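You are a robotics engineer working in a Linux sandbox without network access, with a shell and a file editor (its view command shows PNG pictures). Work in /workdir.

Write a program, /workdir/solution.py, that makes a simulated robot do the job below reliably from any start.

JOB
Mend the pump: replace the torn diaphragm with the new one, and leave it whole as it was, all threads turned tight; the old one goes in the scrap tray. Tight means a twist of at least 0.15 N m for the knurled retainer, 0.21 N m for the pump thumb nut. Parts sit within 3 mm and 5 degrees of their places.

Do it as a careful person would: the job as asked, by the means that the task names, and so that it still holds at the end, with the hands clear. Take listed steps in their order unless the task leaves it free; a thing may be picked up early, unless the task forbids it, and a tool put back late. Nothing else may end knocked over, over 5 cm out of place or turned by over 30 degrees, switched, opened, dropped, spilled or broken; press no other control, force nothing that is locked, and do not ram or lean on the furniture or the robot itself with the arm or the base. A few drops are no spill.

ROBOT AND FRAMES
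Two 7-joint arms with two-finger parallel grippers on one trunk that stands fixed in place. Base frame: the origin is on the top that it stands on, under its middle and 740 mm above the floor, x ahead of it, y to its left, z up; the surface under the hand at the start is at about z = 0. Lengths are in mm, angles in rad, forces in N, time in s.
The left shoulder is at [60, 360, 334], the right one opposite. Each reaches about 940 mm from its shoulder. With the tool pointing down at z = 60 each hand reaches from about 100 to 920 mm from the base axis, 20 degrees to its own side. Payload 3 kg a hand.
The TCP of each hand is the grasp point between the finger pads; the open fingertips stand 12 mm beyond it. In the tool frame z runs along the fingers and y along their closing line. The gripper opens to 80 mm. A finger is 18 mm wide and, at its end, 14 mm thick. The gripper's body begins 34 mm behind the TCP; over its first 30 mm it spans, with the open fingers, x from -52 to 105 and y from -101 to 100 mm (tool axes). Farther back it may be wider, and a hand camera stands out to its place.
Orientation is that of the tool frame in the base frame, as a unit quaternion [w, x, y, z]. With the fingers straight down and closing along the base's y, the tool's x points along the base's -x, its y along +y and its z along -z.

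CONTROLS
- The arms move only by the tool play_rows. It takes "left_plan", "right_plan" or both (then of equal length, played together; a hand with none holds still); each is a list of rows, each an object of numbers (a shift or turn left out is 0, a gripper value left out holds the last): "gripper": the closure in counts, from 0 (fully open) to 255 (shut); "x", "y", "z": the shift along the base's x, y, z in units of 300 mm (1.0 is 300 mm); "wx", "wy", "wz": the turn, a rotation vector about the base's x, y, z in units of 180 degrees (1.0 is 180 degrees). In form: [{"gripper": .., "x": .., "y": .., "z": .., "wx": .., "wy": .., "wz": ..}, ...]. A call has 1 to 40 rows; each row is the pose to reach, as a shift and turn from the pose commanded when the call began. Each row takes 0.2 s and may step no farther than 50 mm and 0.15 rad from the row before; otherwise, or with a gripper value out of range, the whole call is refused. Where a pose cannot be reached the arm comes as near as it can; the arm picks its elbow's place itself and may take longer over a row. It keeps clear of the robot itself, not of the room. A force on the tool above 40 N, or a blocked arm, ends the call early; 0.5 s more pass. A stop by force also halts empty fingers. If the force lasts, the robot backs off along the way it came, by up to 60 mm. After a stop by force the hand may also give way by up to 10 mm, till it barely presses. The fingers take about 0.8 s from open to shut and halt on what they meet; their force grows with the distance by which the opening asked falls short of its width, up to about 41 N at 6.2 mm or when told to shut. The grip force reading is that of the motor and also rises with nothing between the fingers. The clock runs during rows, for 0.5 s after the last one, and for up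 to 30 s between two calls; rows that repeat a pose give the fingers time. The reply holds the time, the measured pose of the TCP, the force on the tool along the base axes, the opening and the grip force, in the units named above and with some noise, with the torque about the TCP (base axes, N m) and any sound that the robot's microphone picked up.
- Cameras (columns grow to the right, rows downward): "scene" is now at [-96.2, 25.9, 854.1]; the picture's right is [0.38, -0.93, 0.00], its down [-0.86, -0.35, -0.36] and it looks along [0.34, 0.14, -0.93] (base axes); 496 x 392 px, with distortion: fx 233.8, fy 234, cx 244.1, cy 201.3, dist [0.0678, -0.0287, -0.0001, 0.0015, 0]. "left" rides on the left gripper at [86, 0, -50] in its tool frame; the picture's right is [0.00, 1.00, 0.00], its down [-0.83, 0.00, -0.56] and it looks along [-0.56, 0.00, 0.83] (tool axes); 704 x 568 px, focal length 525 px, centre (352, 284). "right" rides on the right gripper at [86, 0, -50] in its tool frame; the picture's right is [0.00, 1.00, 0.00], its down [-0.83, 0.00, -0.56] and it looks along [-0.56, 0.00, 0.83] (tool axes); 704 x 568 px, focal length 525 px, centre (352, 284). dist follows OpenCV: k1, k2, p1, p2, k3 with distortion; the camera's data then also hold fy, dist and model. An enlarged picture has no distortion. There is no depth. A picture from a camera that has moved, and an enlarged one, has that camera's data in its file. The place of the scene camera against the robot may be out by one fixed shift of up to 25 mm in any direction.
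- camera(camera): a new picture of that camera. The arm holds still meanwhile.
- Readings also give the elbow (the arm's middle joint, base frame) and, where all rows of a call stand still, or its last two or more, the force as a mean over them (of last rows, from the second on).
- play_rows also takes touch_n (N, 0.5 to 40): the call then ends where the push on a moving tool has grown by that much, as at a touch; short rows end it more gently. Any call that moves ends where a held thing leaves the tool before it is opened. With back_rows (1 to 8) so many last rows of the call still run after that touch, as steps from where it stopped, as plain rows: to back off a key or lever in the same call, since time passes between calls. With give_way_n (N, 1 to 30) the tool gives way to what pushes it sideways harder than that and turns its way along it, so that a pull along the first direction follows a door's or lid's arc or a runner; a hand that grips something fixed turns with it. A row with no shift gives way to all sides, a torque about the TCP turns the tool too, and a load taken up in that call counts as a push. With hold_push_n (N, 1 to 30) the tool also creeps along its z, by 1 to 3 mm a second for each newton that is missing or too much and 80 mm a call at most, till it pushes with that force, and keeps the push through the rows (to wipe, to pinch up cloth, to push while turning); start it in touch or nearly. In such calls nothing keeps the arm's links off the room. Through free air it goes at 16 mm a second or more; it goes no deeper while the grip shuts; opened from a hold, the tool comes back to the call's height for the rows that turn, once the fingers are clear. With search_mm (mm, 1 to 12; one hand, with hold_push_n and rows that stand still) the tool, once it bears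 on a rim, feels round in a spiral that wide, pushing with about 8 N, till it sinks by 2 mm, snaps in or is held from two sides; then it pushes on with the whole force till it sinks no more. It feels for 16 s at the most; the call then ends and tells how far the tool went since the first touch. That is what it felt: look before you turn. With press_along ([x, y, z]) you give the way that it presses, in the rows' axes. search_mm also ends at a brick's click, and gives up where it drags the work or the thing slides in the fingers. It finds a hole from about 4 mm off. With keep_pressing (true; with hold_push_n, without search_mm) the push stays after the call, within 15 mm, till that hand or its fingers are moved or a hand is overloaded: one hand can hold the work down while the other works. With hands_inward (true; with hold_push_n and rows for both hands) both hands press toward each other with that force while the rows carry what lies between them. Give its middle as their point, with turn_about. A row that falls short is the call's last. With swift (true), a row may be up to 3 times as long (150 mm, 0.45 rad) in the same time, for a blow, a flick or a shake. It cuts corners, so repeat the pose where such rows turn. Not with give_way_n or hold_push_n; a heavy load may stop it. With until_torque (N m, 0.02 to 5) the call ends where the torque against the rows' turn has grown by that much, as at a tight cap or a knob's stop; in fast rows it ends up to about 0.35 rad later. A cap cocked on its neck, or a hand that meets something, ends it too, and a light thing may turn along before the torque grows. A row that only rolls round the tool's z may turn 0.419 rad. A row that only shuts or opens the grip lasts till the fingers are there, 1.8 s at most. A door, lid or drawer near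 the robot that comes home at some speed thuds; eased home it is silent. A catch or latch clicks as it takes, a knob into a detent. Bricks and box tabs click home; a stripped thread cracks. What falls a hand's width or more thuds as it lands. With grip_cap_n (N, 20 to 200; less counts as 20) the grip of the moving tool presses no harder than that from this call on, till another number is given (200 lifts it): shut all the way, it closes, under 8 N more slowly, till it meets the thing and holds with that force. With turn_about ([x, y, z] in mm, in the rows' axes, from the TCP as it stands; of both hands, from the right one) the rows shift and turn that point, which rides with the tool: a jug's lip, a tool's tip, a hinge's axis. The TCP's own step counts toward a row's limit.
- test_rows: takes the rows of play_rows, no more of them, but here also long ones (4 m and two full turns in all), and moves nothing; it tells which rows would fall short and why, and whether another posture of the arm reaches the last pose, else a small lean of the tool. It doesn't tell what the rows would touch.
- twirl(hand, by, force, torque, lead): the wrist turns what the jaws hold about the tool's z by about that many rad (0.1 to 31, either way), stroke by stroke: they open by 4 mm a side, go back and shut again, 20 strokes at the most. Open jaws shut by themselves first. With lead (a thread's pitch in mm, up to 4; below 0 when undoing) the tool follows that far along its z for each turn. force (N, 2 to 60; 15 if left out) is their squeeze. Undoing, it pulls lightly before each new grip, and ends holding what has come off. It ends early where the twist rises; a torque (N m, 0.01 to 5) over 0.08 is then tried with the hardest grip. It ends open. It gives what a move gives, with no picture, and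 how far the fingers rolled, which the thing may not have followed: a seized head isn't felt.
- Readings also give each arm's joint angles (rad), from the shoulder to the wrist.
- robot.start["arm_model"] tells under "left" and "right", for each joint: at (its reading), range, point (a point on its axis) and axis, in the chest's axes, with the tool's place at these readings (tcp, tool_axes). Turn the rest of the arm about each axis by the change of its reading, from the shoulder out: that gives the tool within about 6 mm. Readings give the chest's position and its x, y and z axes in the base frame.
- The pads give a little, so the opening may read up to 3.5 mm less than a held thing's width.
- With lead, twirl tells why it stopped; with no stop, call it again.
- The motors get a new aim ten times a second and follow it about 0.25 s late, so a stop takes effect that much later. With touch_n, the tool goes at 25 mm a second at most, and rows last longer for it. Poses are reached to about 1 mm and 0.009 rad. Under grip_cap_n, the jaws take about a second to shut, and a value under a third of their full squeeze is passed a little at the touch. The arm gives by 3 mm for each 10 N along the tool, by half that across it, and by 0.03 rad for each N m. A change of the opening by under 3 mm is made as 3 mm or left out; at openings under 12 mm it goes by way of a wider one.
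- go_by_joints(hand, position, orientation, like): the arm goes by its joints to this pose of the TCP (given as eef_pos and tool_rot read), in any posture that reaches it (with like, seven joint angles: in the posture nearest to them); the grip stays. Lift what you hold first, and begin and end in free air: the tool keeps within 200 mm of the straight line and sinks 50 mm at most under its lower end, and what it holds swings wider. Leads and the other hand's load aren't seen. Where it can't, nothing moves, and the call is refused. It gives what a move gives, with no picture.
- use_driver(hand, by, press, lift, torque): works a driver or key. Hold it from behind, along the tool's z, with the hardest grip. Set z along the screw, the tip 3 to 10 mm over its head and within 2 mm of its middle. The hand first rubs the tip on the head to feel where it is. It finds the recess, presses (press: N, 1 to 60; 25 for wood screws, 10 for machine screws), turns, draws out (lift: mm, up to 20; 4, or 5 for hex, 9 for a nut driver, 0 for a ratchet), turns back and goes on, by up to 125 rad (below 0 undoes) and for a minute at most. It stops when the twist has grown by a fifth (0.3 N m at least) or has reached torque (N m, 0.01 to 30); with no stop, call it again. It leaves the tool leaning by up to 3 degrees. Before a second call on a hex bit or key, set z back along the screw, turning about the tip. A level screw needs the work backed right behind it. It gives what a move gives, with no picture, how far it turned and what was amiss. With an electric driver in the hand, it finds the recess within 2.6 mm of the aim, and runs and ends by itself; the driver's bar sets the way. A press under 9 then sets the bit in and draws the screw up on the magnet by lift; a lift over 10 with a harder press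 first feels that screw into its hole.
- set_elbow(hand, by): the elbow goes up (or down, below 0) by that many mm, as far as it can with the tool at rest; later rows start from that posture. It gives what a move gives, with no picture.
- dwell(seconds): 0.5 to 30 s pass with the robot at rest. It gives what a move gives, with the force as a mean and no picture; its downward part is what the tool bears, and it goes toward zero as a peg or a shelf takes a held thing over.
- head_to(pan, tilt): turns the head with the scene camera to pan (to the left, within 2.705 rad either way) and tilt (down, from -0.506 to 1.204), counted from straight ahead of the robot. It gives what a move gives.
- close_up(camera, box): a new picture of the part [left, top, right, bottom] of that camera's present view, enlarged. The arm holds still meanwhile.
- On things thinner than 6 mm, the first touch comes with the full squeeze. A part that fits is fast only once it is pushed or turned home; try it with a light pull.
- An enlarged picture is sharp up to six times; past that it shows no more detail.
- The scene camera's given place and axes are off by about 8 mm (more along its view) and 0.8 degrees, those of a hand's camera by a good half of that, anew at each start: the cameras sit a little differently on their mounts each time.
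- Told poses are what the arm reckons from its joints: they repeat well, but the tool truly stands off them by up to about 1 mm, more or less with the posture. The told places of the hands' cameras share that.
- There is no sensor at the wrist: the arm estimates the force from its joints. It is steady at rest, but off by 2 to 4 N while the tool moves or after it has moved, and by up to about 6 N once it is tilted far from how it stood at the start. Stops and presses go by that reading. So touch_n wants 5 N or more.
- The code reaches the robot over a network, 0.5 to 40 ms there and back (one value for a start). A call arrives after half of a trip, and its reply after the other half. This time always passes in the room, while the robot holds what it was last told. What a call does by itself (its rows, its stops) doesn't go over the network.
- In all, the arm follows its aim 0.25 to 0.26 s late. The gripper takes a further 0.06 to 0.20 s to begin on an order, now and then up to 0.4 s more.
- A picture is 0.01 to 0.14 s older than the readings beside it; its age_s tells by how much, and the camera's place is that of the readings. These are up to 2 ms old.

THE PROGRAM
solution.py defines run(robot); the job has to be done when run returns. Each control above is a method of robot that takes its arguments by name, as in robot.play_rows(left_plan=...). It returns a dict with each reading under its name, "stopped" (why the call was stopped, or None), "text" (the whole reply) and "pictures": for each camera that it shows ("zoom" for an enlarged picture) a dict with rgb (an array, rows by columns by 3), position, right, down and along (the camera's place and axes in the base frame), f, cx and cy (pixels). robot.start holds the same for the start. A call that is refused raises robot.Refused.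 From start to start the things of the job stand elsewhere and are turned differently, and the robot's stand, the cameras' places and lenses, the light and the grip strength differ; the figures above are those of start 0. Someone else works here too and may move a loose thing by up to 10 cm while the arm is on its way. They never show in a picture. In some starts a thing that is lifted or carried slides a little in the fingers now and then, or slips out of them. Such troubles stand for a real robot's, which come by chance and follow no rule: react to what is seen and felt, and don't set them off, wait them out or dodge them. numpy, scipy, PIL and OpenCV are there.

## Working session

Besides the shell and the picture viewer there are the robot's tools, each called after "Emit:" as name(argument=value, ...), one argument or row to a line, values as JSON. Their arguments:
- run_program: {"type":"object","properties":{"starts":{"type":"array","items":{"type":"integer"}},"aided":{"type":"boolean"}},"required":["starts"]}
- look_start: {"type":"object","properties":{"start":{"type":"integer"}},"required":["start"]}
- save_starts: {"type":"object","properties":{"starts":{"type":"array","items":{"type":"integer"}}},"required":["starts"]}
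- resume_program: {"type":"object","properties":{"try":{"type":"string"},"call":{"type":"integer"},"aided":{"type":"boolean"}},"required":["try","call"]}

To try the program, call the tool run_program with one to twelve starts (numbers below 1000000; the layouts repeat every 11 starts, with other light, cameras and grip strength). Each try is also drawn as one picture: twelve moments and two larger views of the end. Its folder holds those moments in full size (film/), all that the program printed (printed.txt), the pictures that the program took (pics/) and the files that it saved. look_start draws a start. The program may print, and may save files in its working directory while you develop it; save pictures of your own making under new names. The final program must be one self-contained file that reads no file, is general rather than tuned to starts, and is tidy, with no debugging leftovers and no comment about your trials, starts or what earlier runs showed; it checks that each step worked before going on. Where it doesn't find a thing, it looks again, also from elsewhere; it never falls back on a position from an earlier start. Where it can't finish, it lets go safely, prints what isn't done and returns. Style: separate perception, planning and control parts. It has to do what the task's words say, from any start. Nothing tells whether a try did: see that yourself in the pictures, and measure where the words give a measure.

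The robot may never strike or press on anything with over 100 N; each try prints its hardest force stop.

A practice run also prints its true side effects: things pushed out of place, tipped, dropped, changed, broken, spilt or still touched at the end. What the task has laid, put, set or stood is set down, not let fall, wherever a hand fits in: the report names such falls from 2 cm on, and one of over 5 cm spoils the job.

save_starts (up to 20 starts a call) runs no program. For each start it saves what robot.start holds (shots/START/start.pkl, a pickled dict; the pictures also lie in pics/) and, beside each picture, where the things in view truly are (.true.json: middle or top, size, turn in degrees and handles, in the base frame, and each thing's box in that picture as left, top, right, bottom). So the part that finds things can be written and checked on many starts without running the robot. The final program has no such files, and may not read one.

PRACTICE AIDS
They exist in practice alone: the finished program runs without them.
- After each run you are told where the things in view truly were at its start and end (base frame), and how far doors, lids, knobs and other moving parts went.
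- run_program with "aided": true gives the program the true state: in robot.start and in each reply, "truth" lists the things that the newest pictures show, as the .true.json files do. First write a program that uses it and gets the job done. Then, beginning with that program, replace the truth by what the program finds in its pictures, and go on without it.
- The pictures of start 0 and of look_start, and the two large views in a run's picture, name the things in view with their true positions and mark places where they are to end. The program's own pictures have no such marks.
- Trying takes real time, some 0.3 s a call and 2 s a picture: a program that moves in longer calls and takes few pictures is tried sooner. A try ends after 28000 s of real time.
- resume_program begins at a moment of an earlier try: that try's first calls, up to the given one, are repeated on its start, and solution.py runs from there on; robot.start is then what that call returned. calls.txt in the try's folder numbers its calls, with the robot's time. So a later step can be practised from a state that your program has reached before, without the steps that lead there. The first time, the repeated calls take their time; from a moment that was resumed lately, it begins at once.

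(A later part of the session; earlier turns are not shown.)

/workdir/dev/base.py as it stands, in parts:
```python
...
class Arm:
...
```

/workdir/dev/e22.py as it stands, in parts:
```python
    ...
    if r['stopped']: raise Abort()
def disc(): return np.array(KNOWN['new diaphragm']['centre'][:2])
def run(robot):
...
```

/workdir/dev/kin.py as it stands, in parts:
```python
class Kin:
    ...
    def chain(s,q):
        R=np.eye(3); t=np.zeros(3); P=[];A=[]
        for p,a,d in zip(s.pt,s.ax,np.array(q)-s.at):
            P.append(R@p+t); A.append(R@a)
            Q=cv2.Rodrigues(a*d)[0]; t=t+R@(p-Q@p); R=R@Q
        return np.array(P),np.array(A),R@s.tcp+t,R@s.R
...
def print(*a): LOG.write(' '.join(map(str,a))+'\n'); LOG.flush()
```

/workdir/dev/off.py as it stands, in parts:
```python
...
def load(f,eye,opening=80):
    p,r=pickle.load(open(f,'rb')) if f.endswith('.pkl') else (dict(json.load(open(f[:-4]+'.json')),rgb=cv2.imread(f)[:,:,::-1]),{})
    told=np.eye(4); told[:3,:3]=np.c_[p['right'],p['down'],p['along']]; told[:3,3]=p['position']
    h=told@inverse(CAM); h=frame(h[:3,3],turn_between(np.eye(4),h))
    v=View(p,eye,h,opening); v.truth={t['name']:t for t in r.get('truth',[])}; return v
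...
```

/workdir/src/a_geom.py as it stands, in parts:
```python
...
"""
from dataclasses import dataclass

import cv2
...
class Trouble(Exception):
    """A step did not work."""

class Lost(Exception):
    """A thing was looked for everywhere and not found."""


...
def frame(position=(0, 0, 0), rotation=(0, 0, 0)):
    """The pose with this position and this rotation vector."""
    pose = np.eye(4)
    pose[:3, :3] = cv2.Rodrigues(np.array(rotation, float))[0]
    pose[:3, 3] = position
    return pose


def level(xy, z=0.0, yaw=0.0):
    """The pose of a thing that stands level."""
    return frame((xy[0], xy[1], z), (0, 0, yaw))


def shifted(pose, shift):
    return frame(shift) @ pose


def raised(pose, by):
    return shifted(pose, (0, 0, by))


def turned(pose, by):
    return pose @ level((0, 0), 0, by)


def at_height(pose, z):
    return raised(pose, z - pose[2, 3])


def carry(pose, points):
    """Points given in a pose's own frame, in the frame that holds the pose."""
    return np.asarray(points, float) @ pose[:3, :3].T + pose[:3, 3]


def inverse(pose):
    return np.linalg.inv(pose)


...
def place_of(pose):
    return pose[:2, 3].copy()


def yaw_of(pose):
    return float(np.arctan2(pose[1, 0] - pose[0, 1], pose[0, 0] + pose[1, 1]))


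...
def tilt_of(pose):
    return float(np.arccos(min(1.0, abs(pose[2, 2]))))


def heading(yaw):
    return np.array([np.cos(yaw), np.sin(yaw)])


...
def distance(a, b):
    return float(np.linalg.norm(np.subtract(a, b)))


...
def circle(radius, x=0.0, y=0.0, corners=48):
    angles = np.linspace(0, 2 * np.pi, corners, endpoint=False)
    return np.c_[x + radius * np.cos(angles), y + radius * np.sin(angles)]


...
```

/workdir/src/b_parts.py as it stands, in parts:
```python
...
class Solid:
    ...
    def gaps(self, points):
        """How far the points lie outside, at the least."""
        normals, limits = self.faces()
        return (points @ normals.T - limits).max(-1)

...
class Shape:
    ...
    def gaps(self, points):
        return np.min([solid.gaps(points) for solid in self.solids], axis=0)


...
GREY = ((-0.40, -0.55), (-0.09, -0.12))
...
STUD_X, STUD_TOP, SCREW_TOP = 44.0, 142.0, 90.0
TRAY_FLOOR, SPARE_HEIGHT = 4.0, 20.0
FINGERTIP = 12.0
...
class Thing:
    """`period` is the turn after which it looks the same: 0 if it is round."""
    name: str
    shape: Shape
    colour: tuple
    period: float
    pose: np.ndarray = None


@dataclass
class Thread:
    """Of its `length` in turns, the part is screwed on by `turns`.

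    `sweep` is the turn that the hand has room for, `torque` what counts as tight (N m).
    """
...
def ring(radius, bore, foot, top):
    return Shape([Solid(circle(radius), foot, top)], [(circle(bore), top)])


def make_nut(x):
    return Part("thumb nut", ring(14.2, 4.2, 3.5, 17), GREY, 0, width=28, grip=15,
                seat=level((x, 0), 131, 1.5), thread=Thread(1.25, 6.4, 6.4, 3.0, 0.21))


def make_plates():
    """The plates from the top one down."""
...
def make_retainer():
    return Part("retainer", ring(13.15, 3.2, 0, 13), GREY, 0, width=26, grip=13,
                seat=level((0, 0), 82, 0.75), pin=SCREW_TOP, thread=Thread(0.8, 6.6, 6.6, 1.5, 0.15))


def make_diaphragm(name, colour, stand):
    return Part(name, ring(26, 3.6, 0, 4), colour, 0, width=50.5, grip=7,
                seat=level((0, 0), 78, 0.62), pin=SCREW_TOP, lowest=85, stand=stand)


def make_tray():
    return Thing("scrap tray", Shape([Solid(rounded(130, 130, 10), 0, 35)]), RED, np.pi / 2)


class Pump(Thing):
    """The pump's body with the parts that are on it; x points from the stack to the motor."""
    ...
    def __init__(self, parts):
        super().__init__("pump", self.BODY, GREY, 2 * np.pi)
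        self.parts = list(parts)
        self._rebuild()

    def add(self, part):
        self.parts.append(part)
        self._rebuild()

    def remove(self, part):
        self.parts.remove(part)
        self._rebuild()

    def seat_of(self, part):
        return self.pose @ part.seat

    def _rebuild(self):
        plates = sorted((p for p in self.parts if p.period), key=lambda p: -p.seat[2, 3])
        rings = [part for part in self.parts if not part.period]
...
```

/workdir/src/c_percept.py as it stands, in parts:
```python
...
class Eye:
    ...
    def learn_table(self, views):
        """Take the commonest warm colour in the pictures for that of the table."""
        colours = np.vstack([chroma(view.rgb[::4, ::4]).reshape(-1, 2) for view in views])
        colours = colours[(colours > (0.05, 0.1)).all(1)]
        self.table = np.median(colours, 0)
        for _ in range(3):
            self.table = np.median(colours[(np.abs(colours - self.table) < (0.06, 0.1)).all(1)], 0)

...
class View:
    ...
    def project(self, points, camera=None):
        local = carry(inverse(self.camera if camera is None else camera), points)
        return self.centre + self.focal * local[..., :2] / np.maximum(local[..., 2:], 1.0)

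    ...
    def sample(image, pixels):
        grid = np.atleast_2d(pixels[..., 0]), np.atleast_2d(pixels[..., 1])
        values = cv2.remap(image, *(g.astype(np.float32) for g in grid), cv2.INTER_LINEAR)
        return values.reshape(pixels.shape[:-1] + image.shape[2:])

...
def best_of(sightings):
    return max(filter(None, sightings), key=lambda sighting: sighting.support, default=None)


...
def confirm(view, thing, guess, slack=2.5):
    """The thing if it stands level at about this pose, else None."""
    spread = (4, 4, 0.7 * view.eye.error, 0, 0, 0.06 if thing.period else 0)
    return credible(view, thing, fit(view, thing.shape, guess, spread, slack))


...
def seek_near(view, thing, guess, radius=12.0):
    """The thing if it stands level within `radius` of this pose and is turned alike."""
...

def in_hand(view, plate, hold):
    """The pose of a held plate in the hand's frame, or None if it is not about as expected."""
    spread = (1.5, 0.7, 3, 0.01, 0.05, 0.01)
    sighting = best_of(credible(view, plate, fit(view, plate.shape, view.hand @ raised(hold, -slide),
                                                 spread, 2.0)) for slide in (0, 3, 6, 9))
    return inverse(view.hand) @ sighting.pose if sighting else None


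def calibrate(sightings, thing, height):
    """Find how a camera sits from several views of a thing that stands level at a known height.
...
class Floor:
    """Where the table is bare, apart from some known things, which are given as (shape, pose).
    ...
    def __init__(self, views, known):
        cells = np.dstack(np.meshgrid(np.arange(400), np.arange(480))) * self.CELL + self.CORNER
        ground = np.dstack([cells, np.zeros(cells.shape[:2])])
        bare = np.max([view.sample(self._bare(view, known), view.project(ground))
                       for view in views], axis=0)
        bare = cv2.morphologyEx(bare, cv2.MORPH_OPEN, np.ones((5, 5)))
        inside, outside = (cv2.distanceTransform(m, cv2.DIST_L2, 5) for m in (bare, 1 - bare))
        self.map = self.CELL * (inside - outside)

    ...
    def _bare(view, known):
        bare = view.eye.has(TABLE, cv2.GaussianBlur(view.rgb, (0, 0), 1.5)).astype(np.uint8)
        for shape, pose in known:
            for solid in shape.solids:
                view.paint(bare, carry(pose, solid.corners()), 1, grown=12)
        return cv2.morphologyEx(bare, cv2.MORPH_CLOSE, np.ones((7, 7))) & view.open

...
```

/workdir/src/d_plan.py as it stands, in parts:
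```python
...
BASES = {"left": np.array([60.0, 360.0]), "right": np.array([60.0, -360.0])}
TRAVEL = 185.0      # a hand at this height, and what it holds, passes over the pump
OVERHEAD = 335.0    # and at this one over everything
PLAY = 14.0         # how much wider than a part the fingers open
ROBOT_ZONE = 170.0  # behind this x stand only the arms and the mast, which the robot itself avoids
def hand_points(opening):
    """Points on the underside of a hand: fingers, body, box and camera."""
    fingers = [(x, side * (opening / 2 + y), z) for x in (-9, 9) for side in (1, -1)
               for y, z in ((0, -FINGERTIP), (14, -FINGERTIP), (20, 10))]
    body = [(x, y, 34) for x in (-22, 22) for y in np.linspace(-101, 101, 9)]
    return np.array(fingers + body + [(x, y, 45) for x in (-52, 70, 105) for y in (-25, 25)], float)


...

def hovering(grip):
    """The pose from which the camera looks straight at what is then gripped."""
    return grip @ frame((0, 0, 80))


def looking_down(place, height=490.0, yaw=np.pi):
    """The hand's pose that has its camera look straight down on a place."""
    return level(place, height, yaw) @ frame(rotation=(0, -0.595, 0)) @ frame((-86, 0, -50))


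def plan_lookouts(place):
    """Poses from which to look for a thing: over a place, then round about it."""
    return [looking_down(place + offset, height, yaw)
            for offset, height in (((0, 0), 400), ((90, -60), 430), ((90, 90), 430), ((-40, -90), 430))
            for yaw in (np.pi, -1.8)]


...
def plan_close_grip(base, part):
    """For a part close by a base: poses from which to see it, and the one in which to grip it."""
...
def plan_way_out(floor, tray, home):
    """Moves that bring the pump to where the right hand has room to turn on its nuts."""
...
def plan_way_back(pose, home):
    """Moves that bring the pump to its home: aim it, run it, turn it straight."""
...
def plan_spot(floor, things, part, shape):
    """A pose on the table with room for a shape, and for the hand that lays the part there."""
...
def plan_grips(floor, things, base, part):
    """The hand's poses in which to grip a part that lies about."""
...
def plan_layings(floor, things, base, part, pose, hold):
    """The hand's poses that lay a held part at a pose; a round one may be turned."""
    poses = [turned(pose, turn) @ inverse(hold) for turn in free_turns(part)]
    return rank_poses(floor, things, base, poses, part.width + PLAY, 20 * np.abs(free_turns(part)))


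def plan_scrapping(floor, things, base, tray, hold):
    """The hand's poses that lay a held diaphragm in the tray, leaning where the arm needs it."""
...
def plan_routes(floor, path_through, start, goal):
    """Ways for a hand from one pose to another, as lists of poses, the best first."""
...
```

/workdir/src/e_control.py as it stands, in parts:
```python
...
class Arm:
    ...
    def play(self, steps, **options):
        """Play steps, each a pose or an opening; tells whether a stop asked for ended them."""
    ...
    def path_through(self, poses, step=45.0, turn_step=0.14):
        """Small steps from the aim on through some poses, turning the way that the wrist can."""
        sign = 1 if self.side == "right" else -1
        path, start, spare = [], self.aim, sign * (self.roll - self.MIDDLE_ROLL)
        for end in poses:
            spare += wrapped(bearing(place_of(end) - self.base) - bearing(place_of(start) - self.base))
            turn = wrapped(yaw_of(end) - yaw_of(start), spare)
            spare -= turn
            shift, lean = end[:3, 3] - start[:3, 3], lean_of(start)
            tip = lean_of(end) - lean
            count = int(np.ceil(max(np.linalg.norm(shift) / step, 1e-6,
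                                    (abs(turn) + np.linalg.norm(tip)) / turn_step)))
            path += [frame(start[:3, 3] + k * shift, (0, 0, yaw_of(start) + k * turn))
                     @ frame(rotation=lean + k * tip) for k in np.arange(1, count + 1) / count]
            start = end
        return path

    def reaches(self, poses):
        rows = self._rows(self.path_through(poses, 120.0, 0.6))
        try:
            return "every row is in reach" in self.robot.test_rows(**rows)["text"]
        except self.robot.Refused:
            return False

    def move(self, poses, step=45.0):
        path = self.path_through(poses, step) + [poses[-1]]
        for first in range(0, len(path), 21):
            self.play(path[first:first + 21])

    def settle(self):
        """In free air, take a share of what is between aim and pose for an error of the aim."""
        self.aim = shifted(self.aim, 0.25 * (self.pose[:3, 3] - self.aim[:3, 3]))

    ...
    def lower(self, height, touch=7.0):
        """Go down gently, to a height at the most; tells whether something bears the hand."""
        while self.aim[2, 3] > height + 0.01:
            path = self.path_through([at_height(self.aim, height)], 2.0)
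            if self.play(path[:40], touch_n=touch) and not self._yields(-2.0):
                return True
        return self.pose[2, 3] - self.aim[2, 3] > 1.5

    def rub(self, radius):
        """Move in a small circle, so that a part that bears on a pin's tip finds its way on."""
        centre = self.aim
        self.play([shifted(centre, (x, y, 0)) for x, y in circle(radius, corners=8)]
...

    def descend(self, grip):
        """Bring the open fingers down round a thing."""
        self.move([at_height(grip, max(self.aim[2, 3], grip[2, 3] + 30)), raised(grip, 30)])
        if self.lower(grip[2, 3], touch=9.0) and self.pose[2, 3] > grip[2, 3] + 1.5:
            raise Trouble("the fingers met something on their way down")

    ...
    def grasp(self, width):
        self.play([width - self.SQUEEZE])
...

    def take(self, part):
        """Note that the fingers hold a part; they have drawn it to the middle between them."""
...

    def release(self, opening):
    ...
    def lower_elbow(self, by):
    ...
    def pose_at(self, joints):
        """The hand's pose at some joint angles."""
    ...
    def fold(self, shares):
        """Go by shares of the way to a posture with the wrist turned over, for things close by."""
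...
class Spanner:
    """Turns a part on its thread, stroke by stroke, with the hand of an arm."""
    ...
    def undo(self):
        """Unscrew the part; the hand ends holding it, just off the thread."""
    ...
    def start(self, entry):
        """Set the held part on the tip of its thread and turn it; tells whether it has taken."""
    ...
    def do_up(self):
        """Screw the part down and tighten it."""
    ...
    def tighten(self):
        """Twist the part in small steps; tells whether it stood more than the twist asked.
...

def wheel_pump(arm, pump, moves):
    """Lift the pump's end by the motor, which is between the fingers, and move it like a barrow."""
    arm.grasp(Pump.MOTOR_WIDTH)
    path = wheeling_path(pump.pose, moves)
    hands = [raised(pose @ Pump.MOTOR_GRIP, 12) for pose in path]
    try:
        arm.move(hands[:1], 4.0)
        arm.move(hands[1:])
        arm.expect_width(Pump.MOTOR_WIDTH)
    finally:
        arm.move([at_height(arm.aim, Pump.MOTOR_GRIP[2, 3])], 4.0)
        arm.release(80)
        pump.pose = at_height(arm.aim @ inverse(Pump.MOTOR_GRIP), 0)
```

View /tmp/a.png

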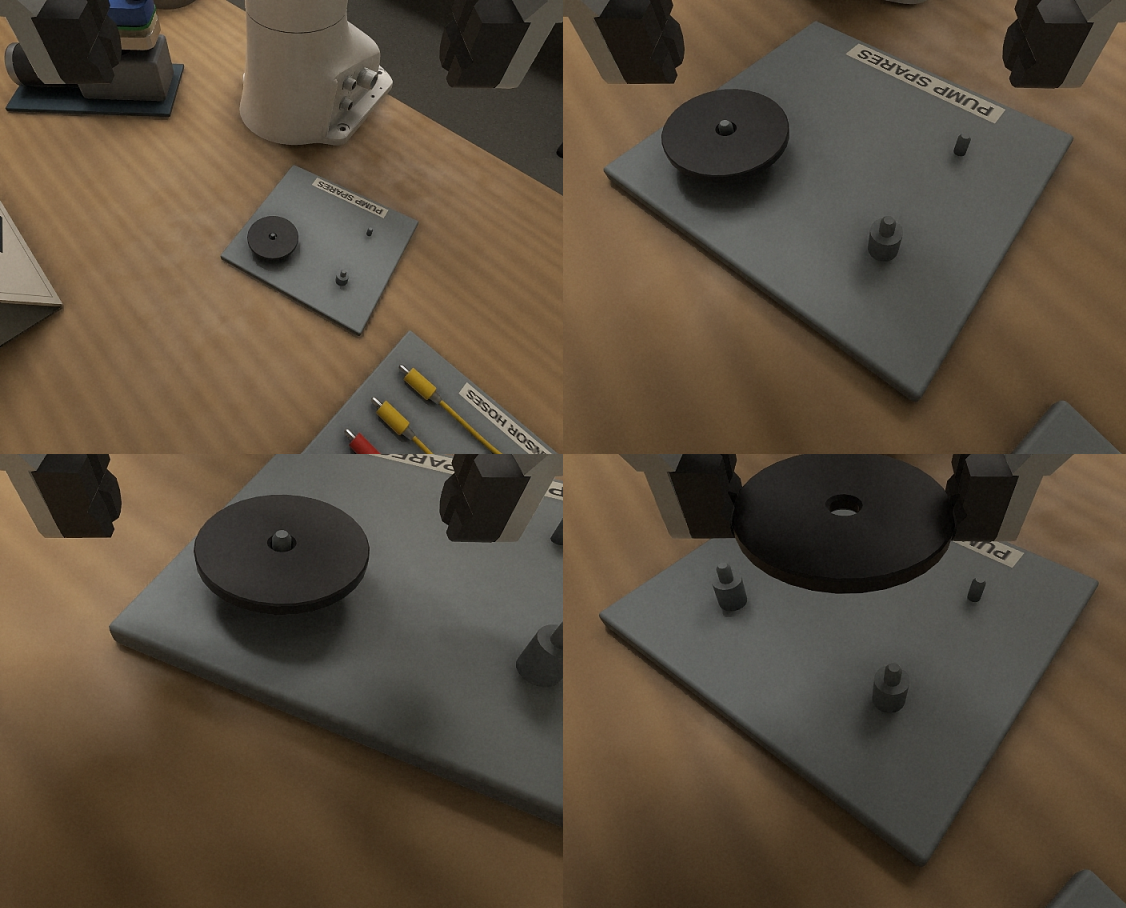

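```bash
cd /workdir && cat > src/f_job.py <<'EOF'
# --------------------------------------------------------------------------------------------
# The job
#
# The pump stands too near the left arm's base for a hand to work on it, so the right hand wheels
# it out first and puts it back at the end.  Only the left hand reaches the spares board.
# --------------------------------------------------------------------------------------------

def persist(action, recovery=None, attempts=8):
    """Do something; after trouble, set things right and do it again."""
    for attempt in range(attempts):
        try:
            if attempt and recovery:
                recovery()
            return action()
        except Trouble as trouble:
            print(f"Trouble: {trouble}.")
    raise Lost("that went wrong too often")


class Job:
    RESTS = {"left": level((330, 610), 380, -2.54), "right": level((400, -430), 330, np.pi)}
    SURVEYS = [looking_down(place) for place in ((580, -130), (400, -130), (250, 170))]
    PUMP_AREA, TRAY_AREA = level((180, 220), 0, -1.57), level((160, -110))
    BOARD_AREA, BOARD_LOOKOUT = level((200, 490), SPARE_HEIGHT), level((330, 610), 330, 0.79)
    HUB, CROSSING = (225, 45), level((400, 250), 340, np.pi)
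    HAND_OVER = ring(48, 4, 0, 25)

    def __init__(self, robot):
        self.left, self.right = Arm(robot, "left"), Arm(robot, "right")
        self.nuts = [make_nut(x) for x in (STUD_X, -STUD_X)]
        self.covers = self.nuts + make_plates() + [make_retainer()]
        self.torn = make_diaphragm("torn diaphragm", BROWN, self.nuts[0])
        self.spare = make_diaphragm("new diaphragm", GREY, self.nuts[0])
        self.pump, self.tray = Pump(self.covers + [self.torn]), make_tray()
        self.floor = Floor([], [])
        self.lying, self.surveys = [], []
        self.home = self.home_view = None
        self.wheeled = False

    def steps(self):
        """What there is to do, in order."""
        def moving(verb, part, deliver):
            return f"{verb} the {part.name}", partial(self.transfer, self.right, part, deliver)

        return ([("bring the pump within reach", self.bring_out)]
                + [moving("take off", part, self.park) for part in self.covers]
                + [moving("scrap", self.torn, self.scrap), ("fetch the new diaphragm", self.fetch)]
                + [moving("fit", part, self.fit) for part in [self.spare] + self.covers[::-1]]
                + [(f"check the twist of the {nut.name}", partial(self.retighten, nut))
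                   for nut in self.nuts[::-1]]
                + [("put the pump back in its place", self.bring_home)])

    # Getting about and looking

    def things(self, besides=None):
        """What is known to stand on the table, without what is at a given pose."""
        return [self.pump, self.tray] + [thing for thing in self.lying if besides is None
                                         or distance(place_of(thing.pose), place_of(besides)) > 15]

    def travel(self, arm, goal, then=(), tries=8):
        """Go to a pose from which the hand also reaches some further ones."""
        for route in plan_routes(self.floor, arm.path_through, arm.aim, goal)[:tries]:
            if arm.reaches(route + list(then)):
                arm.move(route)
                return arm.settle()
        raise Trouble(f"the {arm.side} arm has no way to {np.round(goal[:3, 3])}")

    def approach(self, arm, poses, height=HOVER):
        """Go to hover over the first of some poses that is in reach; gives that pose."""
        for pose in poses[:24]:
            with suppress(Unreachable):
                self.travel(arm, hovering(pose, height), [pose], tries=8 if len(poses) == 1 else 3)
                return pose
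        raise Trouble(f"the {arm.side} arm does not reach {np.round(poses[0][:3, 3])}")

    def view_from(self, arm, pose):
        self.travel(arm, pose)
        return arm.look()

    def lookouts(self, arm, place):
        for pose in plan_lookouts(place):
            with suppress(Unreachable):
                yield self.view_from(arm, pose)

    def find(self, arm, thing, guesses, radius, views=(), finder=seek):
        """Find a thing in some views, else in new ones; gives the view that shows it."""
        for view in chain(views, self.lookouts(arm, place_of(guesses[0]))):
            for guess in guesses:
                sighting = finder(view, thing, guess, radius)
                if sighting:
                    thing.pose = sighting.pose
                    return view
        raise Lost(f"the {thing.name} is nowhere to be seen")

    def expect(self, view, thing, radius=12.0):
        """Renew the pose of a thing that should be about where it was."""
        sighting = seek_near(view, thing, thing.pose, radius)
        if not sighting:
            raise Trouble(f"the {thing.name} is not as expected")
        thing.pose = sighting.pose

    def measure(self, arm, thing, views):
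        """Learn from several views just where a thing is, and how the camera sits."""
        sightings = list(filter(None, (seek_near(view, thing, thing.pose, 25) for view in views)))
        if len(sightings) >= 3:
            mount, error = arm.eye.mount, arm.eye.error
            pose = calibrate(sightings, thing, thing.pose[2, 3])
            if all(confirm(sighting.match.view, thing, pose) for sighting in sightings):
                thing.pose = pose
                return
            arm.eye.mount, arm.eye.error = mount, error
        raise Trouble(f"the views of the {thing.name} do not agree")

    def withdraw(self, arm):
        """Bring a hand up into free air; it keeps a part that it carries."""
        if not arm.held and arm.opening < 60:
            arm.release(arm.opening + PLAY + arm.SQUEEZE)
        if arm.folding:
            arm.move([at_height(arm.aim, max(arm.aim[2, 3], 45))], 5.0)
            if arm.folding == 1:
                arm.move([arm.pose_at(arm.FOLDED)], 35.0)
            arm.fold([share for share in (0.8, 0.6, 0.4, 0.2) if share < arm.folding] + [0.0])
        elif arm.aim[2, 3] < TRAVEL:
            arm.move([at_height(arm.aim, TRAVEL)], 15.0)

    def rest(self, arm):
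        self.withdraw(arm)
        if arm is self.left and arm.aim[1, 3] < self.CROSSING[1, 3]:
            self.travel(arm, self.CROSSING)
        self.travel(arm, self.RESTS[arm.side])

    # Moving the pump

    def map_floor(self):
        self.floor = Floor(self.surveys, [(self.pump.shape, self.home), (self.tray.shape, self.tray.pose)])

    def survey(self):
        arm = self.right
        self.surveys = [self.view_from(arm, pose) for pose in self.SURVEYS]
        arm.eye.learn_table(self.surveys)
        view = self.find(arm, self.pump, [self.PUMP_AREA], 160, self.surveys[:0:-1], first_sight)
        if not self.wheeled:
            self.home, self.home_view = self.pump.pose, view
        self.find(arm, self.tray, [self.TRAY_AREA], 120, self.surveys[:0:-1])
        self.map_floor()

    def wheel(self, moves):
        arm, grip = self.right, self.pump.pose @ Pump.MOTOR_GRIP
        hub, over = level(self.HUB, TRAVEL, yaw_of(grip)), at_height(grip, TRAVEL - 10)
        self.travel(arm, hub)
        for _ in range(3):
            if arm.reaches([over, grip]):
                break
            arm.lower_elbow(60)
        arm.play([80.0])
        arm.move([over])
        arm.descend(grip)
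        arm.grasp(Pump.MOTOR_WIDTH)
        self.wheeled = True
        wheel_pump(arm, self.pump, moves)
        arm.move([at_height(arm.aim, TRAVEL - 10), turned(hub, yaw_of(arm.aim) - yaw_of(hub))])

    def bring_out(self):
        def attempt():
            self.survey()
            moves = plan_way_out(self.floor, self.tray, self.pump.pose)
            if moves:
                self.wheel(moves)
            above = at_height(self.pump.pose, 230)
            self.measure(self.right, self.pump,
                         [self.view_from(self.right, turned(above, turn)) for turn in (1.2, 0, -1.2)])

        persist(partial(self.rest, self.left))
        persist(attempt, partial(self.withdraw, self.right))
        home = seek_near(self.home_view, self.pump, self.home, 20)
        tray = best_of(seek_near(view, self.tray, self.tray.pose, 20) for view in self.surveys)
        self.home = home.pose if home else self.home
        self.tray.pose = tray.pose if tray else self.tray.pose
        self.map_floor()
        self.home_view, self.surveys = None, []

    def bring_home(self):
        def attempt():
            for shift, turn in ((1.5, 0.015), (2.0, 0.017), (4.0, 0.04), (10.0, 0.1)):
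                left = inverse(self.home) @ self.pump.pose
                if np.linalg.norm(place_of(left)) < shift and abs(yaw_of(left)) < turn:
                    return
                self.wheel(plan_way_back(self.pump.pose, self.home))
                look()
            raise Trouble("the pump is not back in its place")

        def look():
            self.withdraw(self.right)
            self.find(self.right, self.pump, [self.pump.pose], 120,
                      [self.view_from(self.right, self.SURVEYS[-1])])

        persist(attempt, look, attempts=3)

    # Moving parts

    def transfer(self, arm, part, deliver):
        def attempt():
            if part in self.pump.parts:
                self.take_off(part)
            elif arm is self.left and distance(place_of(part.pose), arm.base) < 330:
                self.pick_up_close(arm, part)
            else:
                self.pick_up(arm, part)
            deliver(arm, part)

        persist(attempt, partial(self.recover, arm, part))

    def recover(self, arm, part):
        """End with empty fingers, knowing where the part, the pump and the tray are."""
        self.withdraw(arm)
        held = arm.held
        if held:
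            self.park(arm, part)
        if arm is self.right:
            self.review_pump(part)
            if part is self.torn:
                self.find(arm, self.tray, [self.tray.pose], 120)
        if not held and part not in self.pump.parts:
            self.locate(arm, part)

    def review_pump(self, part):
        """Find the pump anew, and see whether a part is on it."""
        arm, pump = self.right, self.pump
        view = self.view_from(arm, hovering(grip_on_pump(pump, part)))
        others = [other for other in pump.parts if other is not part]
        sighting = best_of(seek_near(view, Pump(parts), pump.pose) for parts in (others, others + [part]))
        if not sighting:
            self.find(arm, pump, [pump.pose], 130)
            raise Trouble("the pump has been moved")
        pump.pose = sighting.pose
        if on_pump(view, pump, part, 6.0):
            self.drop_from_table(part)
            pump.carry(others + [part])
        elif part in pump.parts:
            part.pose = at_height(pump.seat_of(part), 0)
            pump.carry(others)

    def locate(self, arm, part):
        """Find a part that lies about somewhere near where it last was."""
        self.drop_from_table(part)
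        alike = [place_of(other.pose) for other in self.lying if other.thread and part.thread]
        alike += [place_of(self.pump.seat_of(other)) for other in self.pump.parts if other.thread]
        heights = (0, 16) if arm is self.right else (0, BOARD_TOP, SPARE_HEIGHT)
        self.find(arm, part, [at_height(part.pose, z) for z in heights], 130,
                  finder=partial(seek, avoid=alike))
        if part.pose[1, 3] < self.CROSSING[1, 3] + 100:
            part.pose = at_height(part.pose, resting_height(self.things(), place_of(part.pose)))
        self.lying.append(part)

    def drop_from_table(self, part):
        self.lying = [thing for thing in self.lying if thing is not part]

    def take_off(self, part):
        arm, pump = self.right, self.pump
        self.approach(arm, [grip_on_pump(pump, part)])
        arm.play([part.width + PLAY])
        view = arm.look()
        self.expect(view, pump)
        if not on_pump(view, pump, part, 6.0):
            raise Trouble(f"the {part.name} is not on the pump")
        arm.descend(grip_on_pump(pump, part))
        part.pose = pump.seat_of(part)
        if part.thread:
            Spanner(arm, part, part.pose).undo()
            part.pose = raised(arm.pose, -part.grip)
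        else:
            arm.grasp(part.width)
        arm.take(part)
        pump.carry([other for other in pump.parts if other is not part])
        self.withdraw(arm)

    def pick_up(self, arm, part):
        grip = self.approach(arm, plan_grips(self.floor, self.things(part.pose), arm.base, part))
        grip = inverse(part.pose) @ grip
        arm.play([part.width + PLAY])
        self.expect(arm.look(), part)
        self.lift(arm, part, part.pose @ grip)

    def pick_up_close(self, arm, part):
        entry = arm.pose_at(arm.STRETCHED)
        arm.play([80.0])
        self.travel(arm, entry)
        arm.fold((0.5, 1.0))
        views = [arm.look()]
        for pose in plan_close_grip(arm.base, part)[0]:
            arm.move([pose])
            views.append(arm.look())
        self.measure(arm, part, views)
        self.lift(arm, part, plan_close_grip(arm.base, part)[1])

    def lift(self, arm, part, grip):
        arm.descend(grip)
        arm.grasp(part.width)
        arm.take(part)
        self.drop_from_table(part)
        self.withdraw(arm)

    def lay(self, arm, part, pose, resting):
        """Lower a part to where it rests at this height with the hand at this pose, and let go."""
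        arm.move([raised(pose, 14)])
        if not arm.lower(pose[2, 3] - resting - 4):
            raise Trouble(f"nothing bears the {part.name}")
        early = arm.pose[2, 3] - pose[2, 3]
        if early > 11:
            self.lying.append(Thing("something", part.shape, part.colour, 0, pose @ arm.hold))
            part.stand = None
            raise Trouble(f"something is in the way of the {part.name}")
        part.pose = level(place_of(arm.pose @ arm.hold), resting if early > -2.5 else 0,
                          yaw_of(arm.pose @ arm.hold))
        arm.release(part.width + PLAY)

    def park(self, arm, part):
        if part.stand in self.lying:
            spot = raised(part.stand.pose, part.stand.shape.top)
        else:
            stand, things = self.spare.stand, self.things()
            if stand in self.lying:
                things.append(Thing("hand-over", self.HAND_OVER, GREY, 0, stand.pose))
            spot = plan_spot(self.floor, things, part, self.HAND_OVER if part is stand else part.shape)
        if arm is self.left and arm.aim[1, 3] > self.CROSSING[1, 3]:
            self.travel(arm, self.CROSSING)
        poses = plan_layings(self.floor, self.things(spot), arm.base, part, spot, arm.hold)
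        pose = self.approach(arm, poses)
        self.lay(arm, part, pose, spot[2, 3])
        self.lying.append(part)
        arm.move([raised(arm.aim, 25), hovering(pose)])
        self.expect(arm.look(), part)
        if arm is self.left:
            part.pose = turned(part.pose, yaw_of(spot) - yaw_of(part.pose))

    def scrap(self, arm, part):
        poses = plan_scrapping(self.floor, self.things(self.tray.pose), arm.base, self.tray, arm.hold)
        pose = inverse(self.tray.pose) @ self.approach(arm, poses, 2 * HOVER)
        lookout = arm.aim
        self.expect(arm.look(), self.tray)
        pose = self.tray.pose @ pose
        arm.move([raised(pose, 50)])
        self.lay(arm, part, pose, TRAY_FLOOR)
        arm.move([raised(pose, 50), lookout])
        view = arm.look()
        self.expect(view, self.tray)
        self.expect(view, part, 25)
        if self.tray.shape.gaps(carry(part.pose, (0, 0, 15)) @ np.eye(3)) > 1e9:
            raise Trouble(f"the {part.name} is not in the tray")

    def fetch(self):
        arm = self.left
        persist(partial(self.rest, self.right))
        view = persist(partial(self.view_from, arm, self.BOARD_LOOKOUT))
        arm.eye.learn_table([view])
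        self.find(arm, self.spare, [self.BOARD_AREA], 150, [view], first_sight)
        self.transfer(arm, self.spare, self.park)
        persist(partial(self.rest, arm))

    # Putting the pump together

    def fit(self, arm, part):
        pump, seat = self.pump, self.pump.seat_of(part)

        def entry(offset):
            return shifted(at_height(seat, part.pin), (*offset, 0)) @ inverse(arm.hold)

        for offset in np.vstack([(0, 0), circle(1.4, corners=6)[[0, 3, 1, 4, 2, 5]]]):
            if tilt_of(arm.hold) > 0.1:
                raise Trouble(f"the {part.name} is held askew")
            self.travel(arm, raised(entry(offset), 14))
            if part.period:
                self.see_hold(arm)
            if Spanner(arm, part, seat).start(entry(offset)) if part.thread else slip_on(arm, entry(offset)):
                break
        else:
            raise Trouble(f"the {part.name} does not go on")
        if part.thread:
            arm.held = None
            pump.carry(pump.parts + [part])
            Spanner(arm, part, seat).do_up()
        else:
            self.push_home(arm, part, seat)
            pump.carry(pump.parts + [part])
        self.inspect(part)

    def see_hold(self, arm):
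        hold = in_hand(arm.look(), arm.held, arm.hold)
        if hold is None or tilt_of(hold) > 0.1:
            raise Trouble(f"the {arm.held.name} has shifted in the fingers")
        arm.hold = hold

    def push_home(self, arm, part, seat):
        """Slide a part that is over its pins down to its seat, and let go."""
        arm.move([at_height(seat @ inverse(arm.hold), arm.aim[2, 3])])
        for _ in range(3):
            goal = (seat @ inverse(arm.hold))[2, 3]
            if not arm.lower(goal - 5, touch=12.0):
                raise Trouble(f"nothing bears the {part.name}")
            if part.period:
                self.see_hold(arm)
            short = (arm.pose @ arm.hold)[2, 3] - seat[2, 3]
            if short < (2.0 if part.period else 8.0):
                part.pose = seat
                return arm.release(part.width + PLAY)
            arm.rub(0.8)
        raise Trouble(f"the {part.name} sticks on its way down")

    def inspect(self, part):
        arm = self.right
        arm.move([raised(arm.aim, 30), hovering(grip_on_pump(self.pump, part))])
        view = arm.look()
        self.expect(view, self.pump)
        if not on_pump(view, self.pump, part, 1.8):
            raise Trouble(f"the {part.name} does not sit in its place")

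    def retighten(self, nut):
        def attempt():
            self.withdraw(arm)
            self.approach(arm, [grip_on_pump(pump, nut)])
            self.expect(arm.look(), pump)
            arm.descend(grip_on_pump(pump, nut))
            spanner = Spanner(arm, nut, pump.seat_of(nut))
            if not spanner.tighten():
                spanner.do_up()
            self.inspect(nut)

        arm, pump = self.right, self.pump
        persist(attempt, partial(self.review_pump, nut), attempts=3)

    def finish(self):
        """Lay down what is still held, and bring both hands clear."""
        for arm in (self.left, self.right):
            with suppress(Trouble, Lost):
                self.withdraw(arm)
                if arm.held:
                    self.park(arm, arm.held)
            with suppress(Trouble, Lost):
                self.rest(arm)


def run(robot):
    job = Job(robot)
    steps = job.steps()
    for index, (_, step) in enumerate(steps):
        try:
            step()
        except Lost as reason:
            print(f"Giving up: {reason}.  Not done: {'; '.join(name for name, _ in steps[index:])}.")
            break
    else:
        print("The pump is mended.")
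    job.finish()
EOF
```

```text
(no output)
```

```bash
cd /workdir && python3 - <<'EOF'
def edit(p,*pairs):
    s=open(p).read()
    for a,b in pairs:
        assert s.count(a)>=1,(p,a)
        s=s.replace(a,b)
    open(p,'w').write(s)
edit('src/a_geom.py',
('from dataclasses import dataclass\n','from contextlib import suppress\nfrom dataclasses import dataclass\nfrom functools import partial\nfrom itertools import chain\n'),
('''class Lost(Exception):
    """A thing was looked for everywhere and not found."""''','''class Unreachable(Trouble):
    """A hand has no way to a pose."""


class Lost(Exception):
    """A step is past mending."""'''))
edit('src/b_parts.py',
('TRAY_FLOOR, SPARE_HEIGHT = 4.0, 20.0','TRAY_FLOOR, BOARD_TOP, SPARE_HEIGHT = 4.0, 8.0, 20.0'),
('''    period: float
    pose: np.ndarray = None
''','''    period: float
    pose: np.ndarray = None

    def height_at(self, place):
        """The height of its top at a place, or 0 beside it."""
        x, y, _ = carry(inverse(self.pose), (*place, 0))
        return max([self.pose[2, 3] + solid.top for solid in self.shape.solids
                    if solid.gaps(np.array([x, y, solid.top])) < 1e-6], default=0.0)
'''),
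('''        self.parts = list(parts)
        self._rebuild()

    def add(self, part):
        self.parts.append(part)
        self._rebuild()

    def remove(self, part):
        self.parts.remove(part)
        self._rebuild()

    def seat_of(self, part):
        return self.pose @ part.seat

    def _rebuild(self):
''','''        self.assemble(parts)

    def seat_of(self, part):
        return self.pose @ part.seat

    def without(self, part):
        return [other for other in self.parts if other is not part]

    def assemble(self, parts):
        self.parts = list(parts)
'''))
edit('src/c_percept.py',
('''def in_hand(''','''def on_pump(view, pump, part, seated):
    """Whether a part is on its pins and, if that is asked, down on its seat."""
    seat = pump.seat_of(part)
    rises = (0, 3, 6, 9) if part.thread and not seated else (0,)
    sighting = best_of(seek_near(view, part, raised(seat, rise)) for rise in rises)
    return bool(sighting) and distance(place_of(sighting.pose), place_of(seat)) < (1.8 if seated else 5)


def in_hand('''),
('''        bare = np.max([view.sample(self._bare(view, known), view.project(ground))
                       for view in views], axis=0)
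''','''        bare = np.zeros(cells.shape[:2], np.uint8)
        for view in views:
            bare |= view.sample(self._bare(view, known), view.project(ground))
'''))
edit('src/d_plan.py',
('PLAY = 14.0 ','HOVER = 80.0        # from so far above, the camera looks straight at what is then gripped\nPLAY = 14.0 '),
('''def hovering(grip):
    """The pose from which the camera looks straight at what is then gripped."""
    return grip @ frame((0, 0, 80))
''','''def hovering(grip, height=HOVER):
    return grip @ frame((0, 0, height))


def grip_on_pump(pump, part):
    seat = pump.seat_of(part)
    return at_height(seat, max(part.lowest, seat[2, 3] + part.grip))
'''))
edit('src/e_control.py',
('''            count = int(np.ceil(max(np.linalg.norm(shift) / step, 1e-6,
''','''            stride = step if end[2, 3] > TRAVEL - 1 else min(step, 20.0)
            count = int(np.ceil(max(np.linalg.norm(shift) / stride, 1e-6,
'''),
('''    def descend(self, grip):
        """Bring the open fingers down round a thing."""
        self.move([at_height(grip, max(self.aim[2, 3], grip[2, 3] + 30)), raised(grip, 30)])
''','''    def descend(self, grip, gently=30.0):
        """Bring the open fingers down round a thing, feeling the last part of the way."""
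        self.move([raised(grip, gently)])
'''),
('''def wheel_pump(arm, pump, moves):
    """Lift the pump's end by the motor, which is between the fingers, and move it like a barrow."""
    arm.grasp(Pump.MOTOR_WIDTH)
''','''def slip_on(arm, entry):
    """Lower the held part over the tips of its pins; tells whether it went."""
    arm.move([raised(entry, 12)])
    if arm.lower(entry[2, 3] - 4):
        arm.rub(1.0)
        if arm.lower(entry[2, 3] - 4):
            arm.move([raised(entry, 14)])
            return False
    return True


def wheel_pump(arm, pump, moves):
    """Lift the pump's end by the motor, which the fingers hold, and move it like a barrow."""
'''))
edit('src/f_job.py',
('''raise Trouble(f"the {arm.side} arm has no way''','''raise Unreachable(f"the {arm.side} arm has no way'''),
('self.lying, self.surveys = [], []','self.lying, self.obstacles, self.surveys = [], [], []'),
('''        return [self.pump, self.tray] + [thing for thing in self.lying if besides is None
                                         or distance(place_of(thing.pose), place_of(besides)) > 15]
''','''        return [thing for thing in [self.pump, self.tray] + self.lying + self.obstacles
                if besides is None or distance(place_of(thing.pose), place_of(besides)) > 15]
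'''),
('        arm.descend(grip)\n        arm.grasp(Pump','        arm.descend(grip, 48)\n        arm.grasp(Pump'),
('''            for shift, turn in ((1.5, 0.015), (2.0, 0.017), (4.0, 0.04), (10.0, 0.1)):
                left = inverse(self.home) @ self.pump.pose
                if np.linalg.norm(place_of(left)) < shift and abs(yaw_of(left)) < turn:
                    return
                self.wheel(plan_way_back(self.pump.pose, self.home))
                look()
            raise Trouble("the pump is not back in its place")

        def look():
            self.withdraw(self.right)
            self.find(self.right, self.pump, [self.pump.pose], 120,
                      [self.view_from(self.right, self.SURVEYS[-1])])

        persist(attempt, look, attempts=3)
''','''            for tolerance in (2.0, 2.0, 5.0, 12.0):
                self.find(arm, pump, [pump.pose], 120, [self.view_from(arm, self.SURVEYS[-1])])
                error = inverse(self.home) @ pump.pose
                if max(np.linalg.norm(place_of(error)), 100 * abs(yaw_of(error))) < tolerance:
                    return
                self.wheel(plan_way_back(pump.pose, self.home))
            raise Trouble("the pump is not back in its place")

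        arm, pump = self.right, self.pump
        persist(attempt, partial(self.withdraw, arm), attempts=3)
'''),
('others = [other for other in pump.parts if other is not part]\n','others = pump.without(part)\n'),
('pump.carry([other for other in pump.parts if other is not part])','pump.assemble(pump.without(part))'),
('pump.carry(','pump.assemble('),
('on_pump(view, pump, part, 6.0)','on_pump(view, pump, part, seated=False)'),
('on_pump(view, self.pump, part, 1.8)','on_pump(view, self.pump, part, seated=True)'),
('''        alike += [place_of(self.pump.seat_of(other)) for other in self.pump.parts if other.thread]
''',''),
('''        if part.pose[1, 3] < self.CROSSING[1, 3] + 100:
            part.pose = at_height(part.pose, resting_height(self.things(), place_of(part.pose)))
''','''        place = place_of(part.pose)
        if place[1] < BASES["left"][1]:
            part.pose = at_height(part.pose, TRAY_FLOOR if self.tray.height_at(place)
                                  else max(thing.height_at(place) for thing in self.things()))
'''),
('''        self.lift(arm, part, part.pose @ grip)
''','''        self.lift(arm, part, part.pose @ grip, 30)
'''),
('part)[1])\n\n    def lift(self, arm, part, grip):\n        arm.descend(grip)','part)[1], 18)\n\n    def lift(self, arm, part, grip, gently):\n        arm.descend(grip, gently)'),
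('self.lying.append(Thing("something"','self.obstacles.append(Thing("something"'),
('''        if self.tray.shape.gaps(carry(part.pose, (0, 0, 15)) @ np.eye(3)) > 1e9:''','''        if not self.tray.height_at(place_of(part.pose)):'''),
)
EOF
cat > dev/wrap.py <<'EOF'


# ---- development wrapper ----
import pickle as _pk, zlib as _z, base64 as _b, time as _time, traceback as _tb, builtins as _bi
_LOG=open('log.txt','w'); _T=[0.0]; _N=[0]; _TRUTH={}
def _log(*a): _LOG.write('%7.1f '%_T[0]+' '.join(map(str,a))+'\n'); _LOG.flush()
def print(*a): _log('PRINT',*a); _bi.print('%.0f'%_T[0],*a)
def _ps(p): return 'None' if p is None else '[%.1f %.1f %.1f] y%.1f t%.1f'%(*p[:3,3],np.degrees(yaw_of(p)),np.degrees(tilt_of(p)))
class _Robot:
    def __init__(s,r): s.r=r; s.start=r.start; s.Refused=r.Refused
    def __getattr__(s,name):
        f=getattr(s.r,name)
        def g(**k):
            _N[0]+=1
            try: r=f(**k)
            except s.Refused as e: _log('   REFUSED',name,str(e)[:300]); raise
            _T[0]=r.get('t',_T[0])
            if r.get('truth'):
                for n in {t['name'] for t in r['truth']}: _TRUTH[n]=[t for t in r['truth'] if t['name']==n]
            h=k.get('hand') or k.get('camera') or ('left' if 'left_plan' in k else 'right')
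            if name=='camera': _log('   #%d camera'%_N[0],h)
            elif name=='test_rows':
                if 'every row' not in r['text']: _log('   #%d test'%_N[0],r['text'][:170].replace('\n',' '))
            else:
                q=r[h+'_tool_rot']; P=frame(r[h+'_eef_pos'],Rotation.from_quat(np.roll(q,-1)).as_rotvec())@Arm.TOOL
                extra=[l[:160] for l in r['text'].split('\n') if not l.startswith(('left_','right_','chest','t:','head pan','stopped','stops so far')) and 'joints allow' not in l]
                _log('   #%d'%_N[0],name[:4],h[0],len(k.get(h+'_plan',[])),''.join(o[0] for o in k if o in('touch_n','until_torque')),_ps(P),'F',r[h+'_ft_force'],'Tz',r[h+'_torque'][2],'w',r[h+'_opening'],
                     (r['stopped'] or '')[:90],extra or '',r[h+'_joint angles'] if len(k.get(h+'_plan',[0]*99))>12 and not k.get('touch_n') and _JQ else '')
            return r
        return g
_JQ=True
_NAMES={'pump':'pump body','thumb nut':'pump thumb nut','retainer':'knurled retainer','scrap tray':'pump scrap'}
def _truth(thing):
    ts=_TRUTH.get(_NAMES.get(thing.name,thing.name),[]); out=[]
    for t in ts:
        c=np.array((t.get('centre') or t.get('top'))[:2],float); y=np.radians(t['yaw'])
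        if thing.name=='pump': c-=45*heading(y)
        if thing.name=='pump head': c+=10*heading(y+np.pi/2)
        out.append((distance(c,place_of(thing.pose)),'TRUTH [%.1f %.1f %s] y%.0f t%s'%(*c,t.get('foot_top_z',[0])[0],t['yaw'],t.get('tilt'))))
    return min(out)[1] if out else ''
def _wrap(cls,name,after=None):
    f=getattr(cls,name)
    def g(s,*a,**k):
        if not after: _log(name,*[x.name for x in a if hasattr(x,'name')])
        r=f(s,*a,**k)
        if after: after(s,a,r)
        return r
    setattr(cls,name,g)
for _n in('survey','wheel','recover','review_pump','locate','take_off','pick_up','pick_up_close','park','scrap','fit','push_home','inspect','retighten','finish'): _wrap(Job,_n)
for _n in('find','expect','measure'): _wrap(Job,_n,lambda s,a,r,n=_n:_log(' '+n,a[1].name,_ps(a[1].pose),_truth(a[1]),np.round(a[0].eye.mount[:3,3],1) if n!='expect' else ''))
_wrap(Job,'see_hold',lambda s,a,r:_log(' hold',_ps(a[0].hold),'->',_ps(a[0].pose@a[0].hold),_truth(a[0].held)))
_wrap(Arm,'take',lambda s,a,r:_log(' took',_ps(s.hold)))
for _n in('undo','start','do_up','tighten'): _wrap(Spanner,_n,lambda s,a,r,n=_n:_log(' '+n,r,'turns %.2f'%s.thread.turns))
_seek_near=seek_near
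def seek_near(view,thing,guess,radius=12.0):
    s=_seek_near(view,thing,guess,radius); _log('   seek_near',thing.name,'None' if not s else _ps(s.pose)+' sup %.2f n %d'%(s.support,s.match.expected)); return s
class _Pickler(_pk.Pickler):
    def persistent_id(s,o):
        if isinstance(o,_Robot): return 'robot'
        if isinstance(o,type) and globals().get(o.__name__) is o: return o.__name__
def _save(job,i):
    import io; f=io.BytesIO(); m=job.floor.map; job.floor.map=np.clip(m,-120,120).round().astype(np.int8); _Pickler(f).dump(job); job.floor.map=m
    open('ck%02d_%d.bin'%(i,_N[0]),'wb').write(_z.compress(f.getvalue()))
def _load(robot,blob):
    import io
    class U(_pk.Unpickler):
        def persistent_load(s,p): return robot if p=='robot' else globals()[p]
    job=U(io.BytesIO(_z.decompress(_b.b64decode(blob)))).load(); job.floor.map=job.floor.map.astype(np.float32); return job
def run(robot):
    robot=_Robot(robot)
    if _RESUME: job=_load(robot,_RESUME[2]); _N[0]=_RESUME[1]
    else: job=Job(robot)
    steps=job.steps()
    try:
        for i,(name,step) in enumerate(steps):
            if _RESUME and i<_RESUME[0] or i in _SKIP: continue
            if i>=_UNTIL: break
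            _log('STEP',i,name,'cpu %.0f'%_time.process_time())
            if i: _save(job,i)
            step()
        else: print('The pump is mended.')
        _EXTRA(job)
    except Lost as e: print('Giving up at',i,name,e)
    except Exception: print(_tb.format_exc()); return
    if _UNTIL>50: job.finish()
    _log('END cpu %.0f'%_time.process_time())
def _EXTRA(job): pass
EOF
cat > dev/build.py <<'EOF'
# build.py final | dev [until=N] [resume=runs/X/ckNN_C.bin] [extra=file] [skip=1,2]
import sys,glob,base64,re
src=''.join(open(f).read() for f in sorted(glob.glob('/workdir/src/*.py')))
if sys.argv[1]=='dev':
    o=dict(a.split('=') for a in sys.argv[2:]); res=None
    if 'resume' in o:
        i,c=re.search(r'ck(\d+)_(\d+)',o['resume']).groups(); res=(int(i),int(c),base64.b64encode(open(o['resume'],'rb').read()).decode()); print('resume step',i,'call',c)
    src+=open('/workdir/dev/wrap.py').read()+'_UNTIL=%s\n_SKIP=[%s]\n_RESUME=%r\n'%(o.get('until',99),o.get('skip',''),res)
    if 'extra' in o: src+=open(o['extra']).read()
open('/workdir/solution.py','w').write(src); compile(src,'s','exec'); print(len(src),'bytes')
EOF
cat > /tmp/x1.py <<'EOF'
def _EXTRA(job):
    arm=job.right; pump=job.pump
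    for part in job.covers+[job.torn]:
        g=grip_on_pump(pump,part); ps=[hovering(g),g]+([turned(g,-part.thread.sweep/2),turned(g,-part.thread.sweep)] if part.thread else [])
        if not arm.reaches(ps): print('no reach',part.name)
    things=job.things()
    for part in [job.covers[i] for i in (0,1,2,4,5,6)]:
        shape=job.HAND_OVER if part is job.nuts[0] else part.shape
        spot=plan_spot(job.floor,things,part,shape); things.append(Thing('x',shape,GREY,0,spot))
        _log('spot',part.name,_ps(spot),job.floor.gaps(carry(spot,hand_points(part.width+PLAY)+(0,0,part.grip))).min())
    hold=frame((0,0,-7))
    pose=job.approach(arm,plan_scrapping(job.floor,job.things(job.tray.pose),arm.base,job.tray,hold),2*HOVER); _log('scrap pose',_ps(pose))
    try: job.expect(arm.look(),job.tray)
    except Trouble as e: print(e)
    arm.move([raised(pose,50)]); arm.move([raised(pose,14)]); arm.lower(pose[2,3]-8); arm.move([raised(pose,50),hovering(pose,160)])
    job.bring_home()
    _save(job,50)
EOF
python3 dev/build.py dev until=1 extra=/tmp/x1.py && python3 -m pyflakes solution.py 2>/dev/null | head
```

```text
78736 bytes
```

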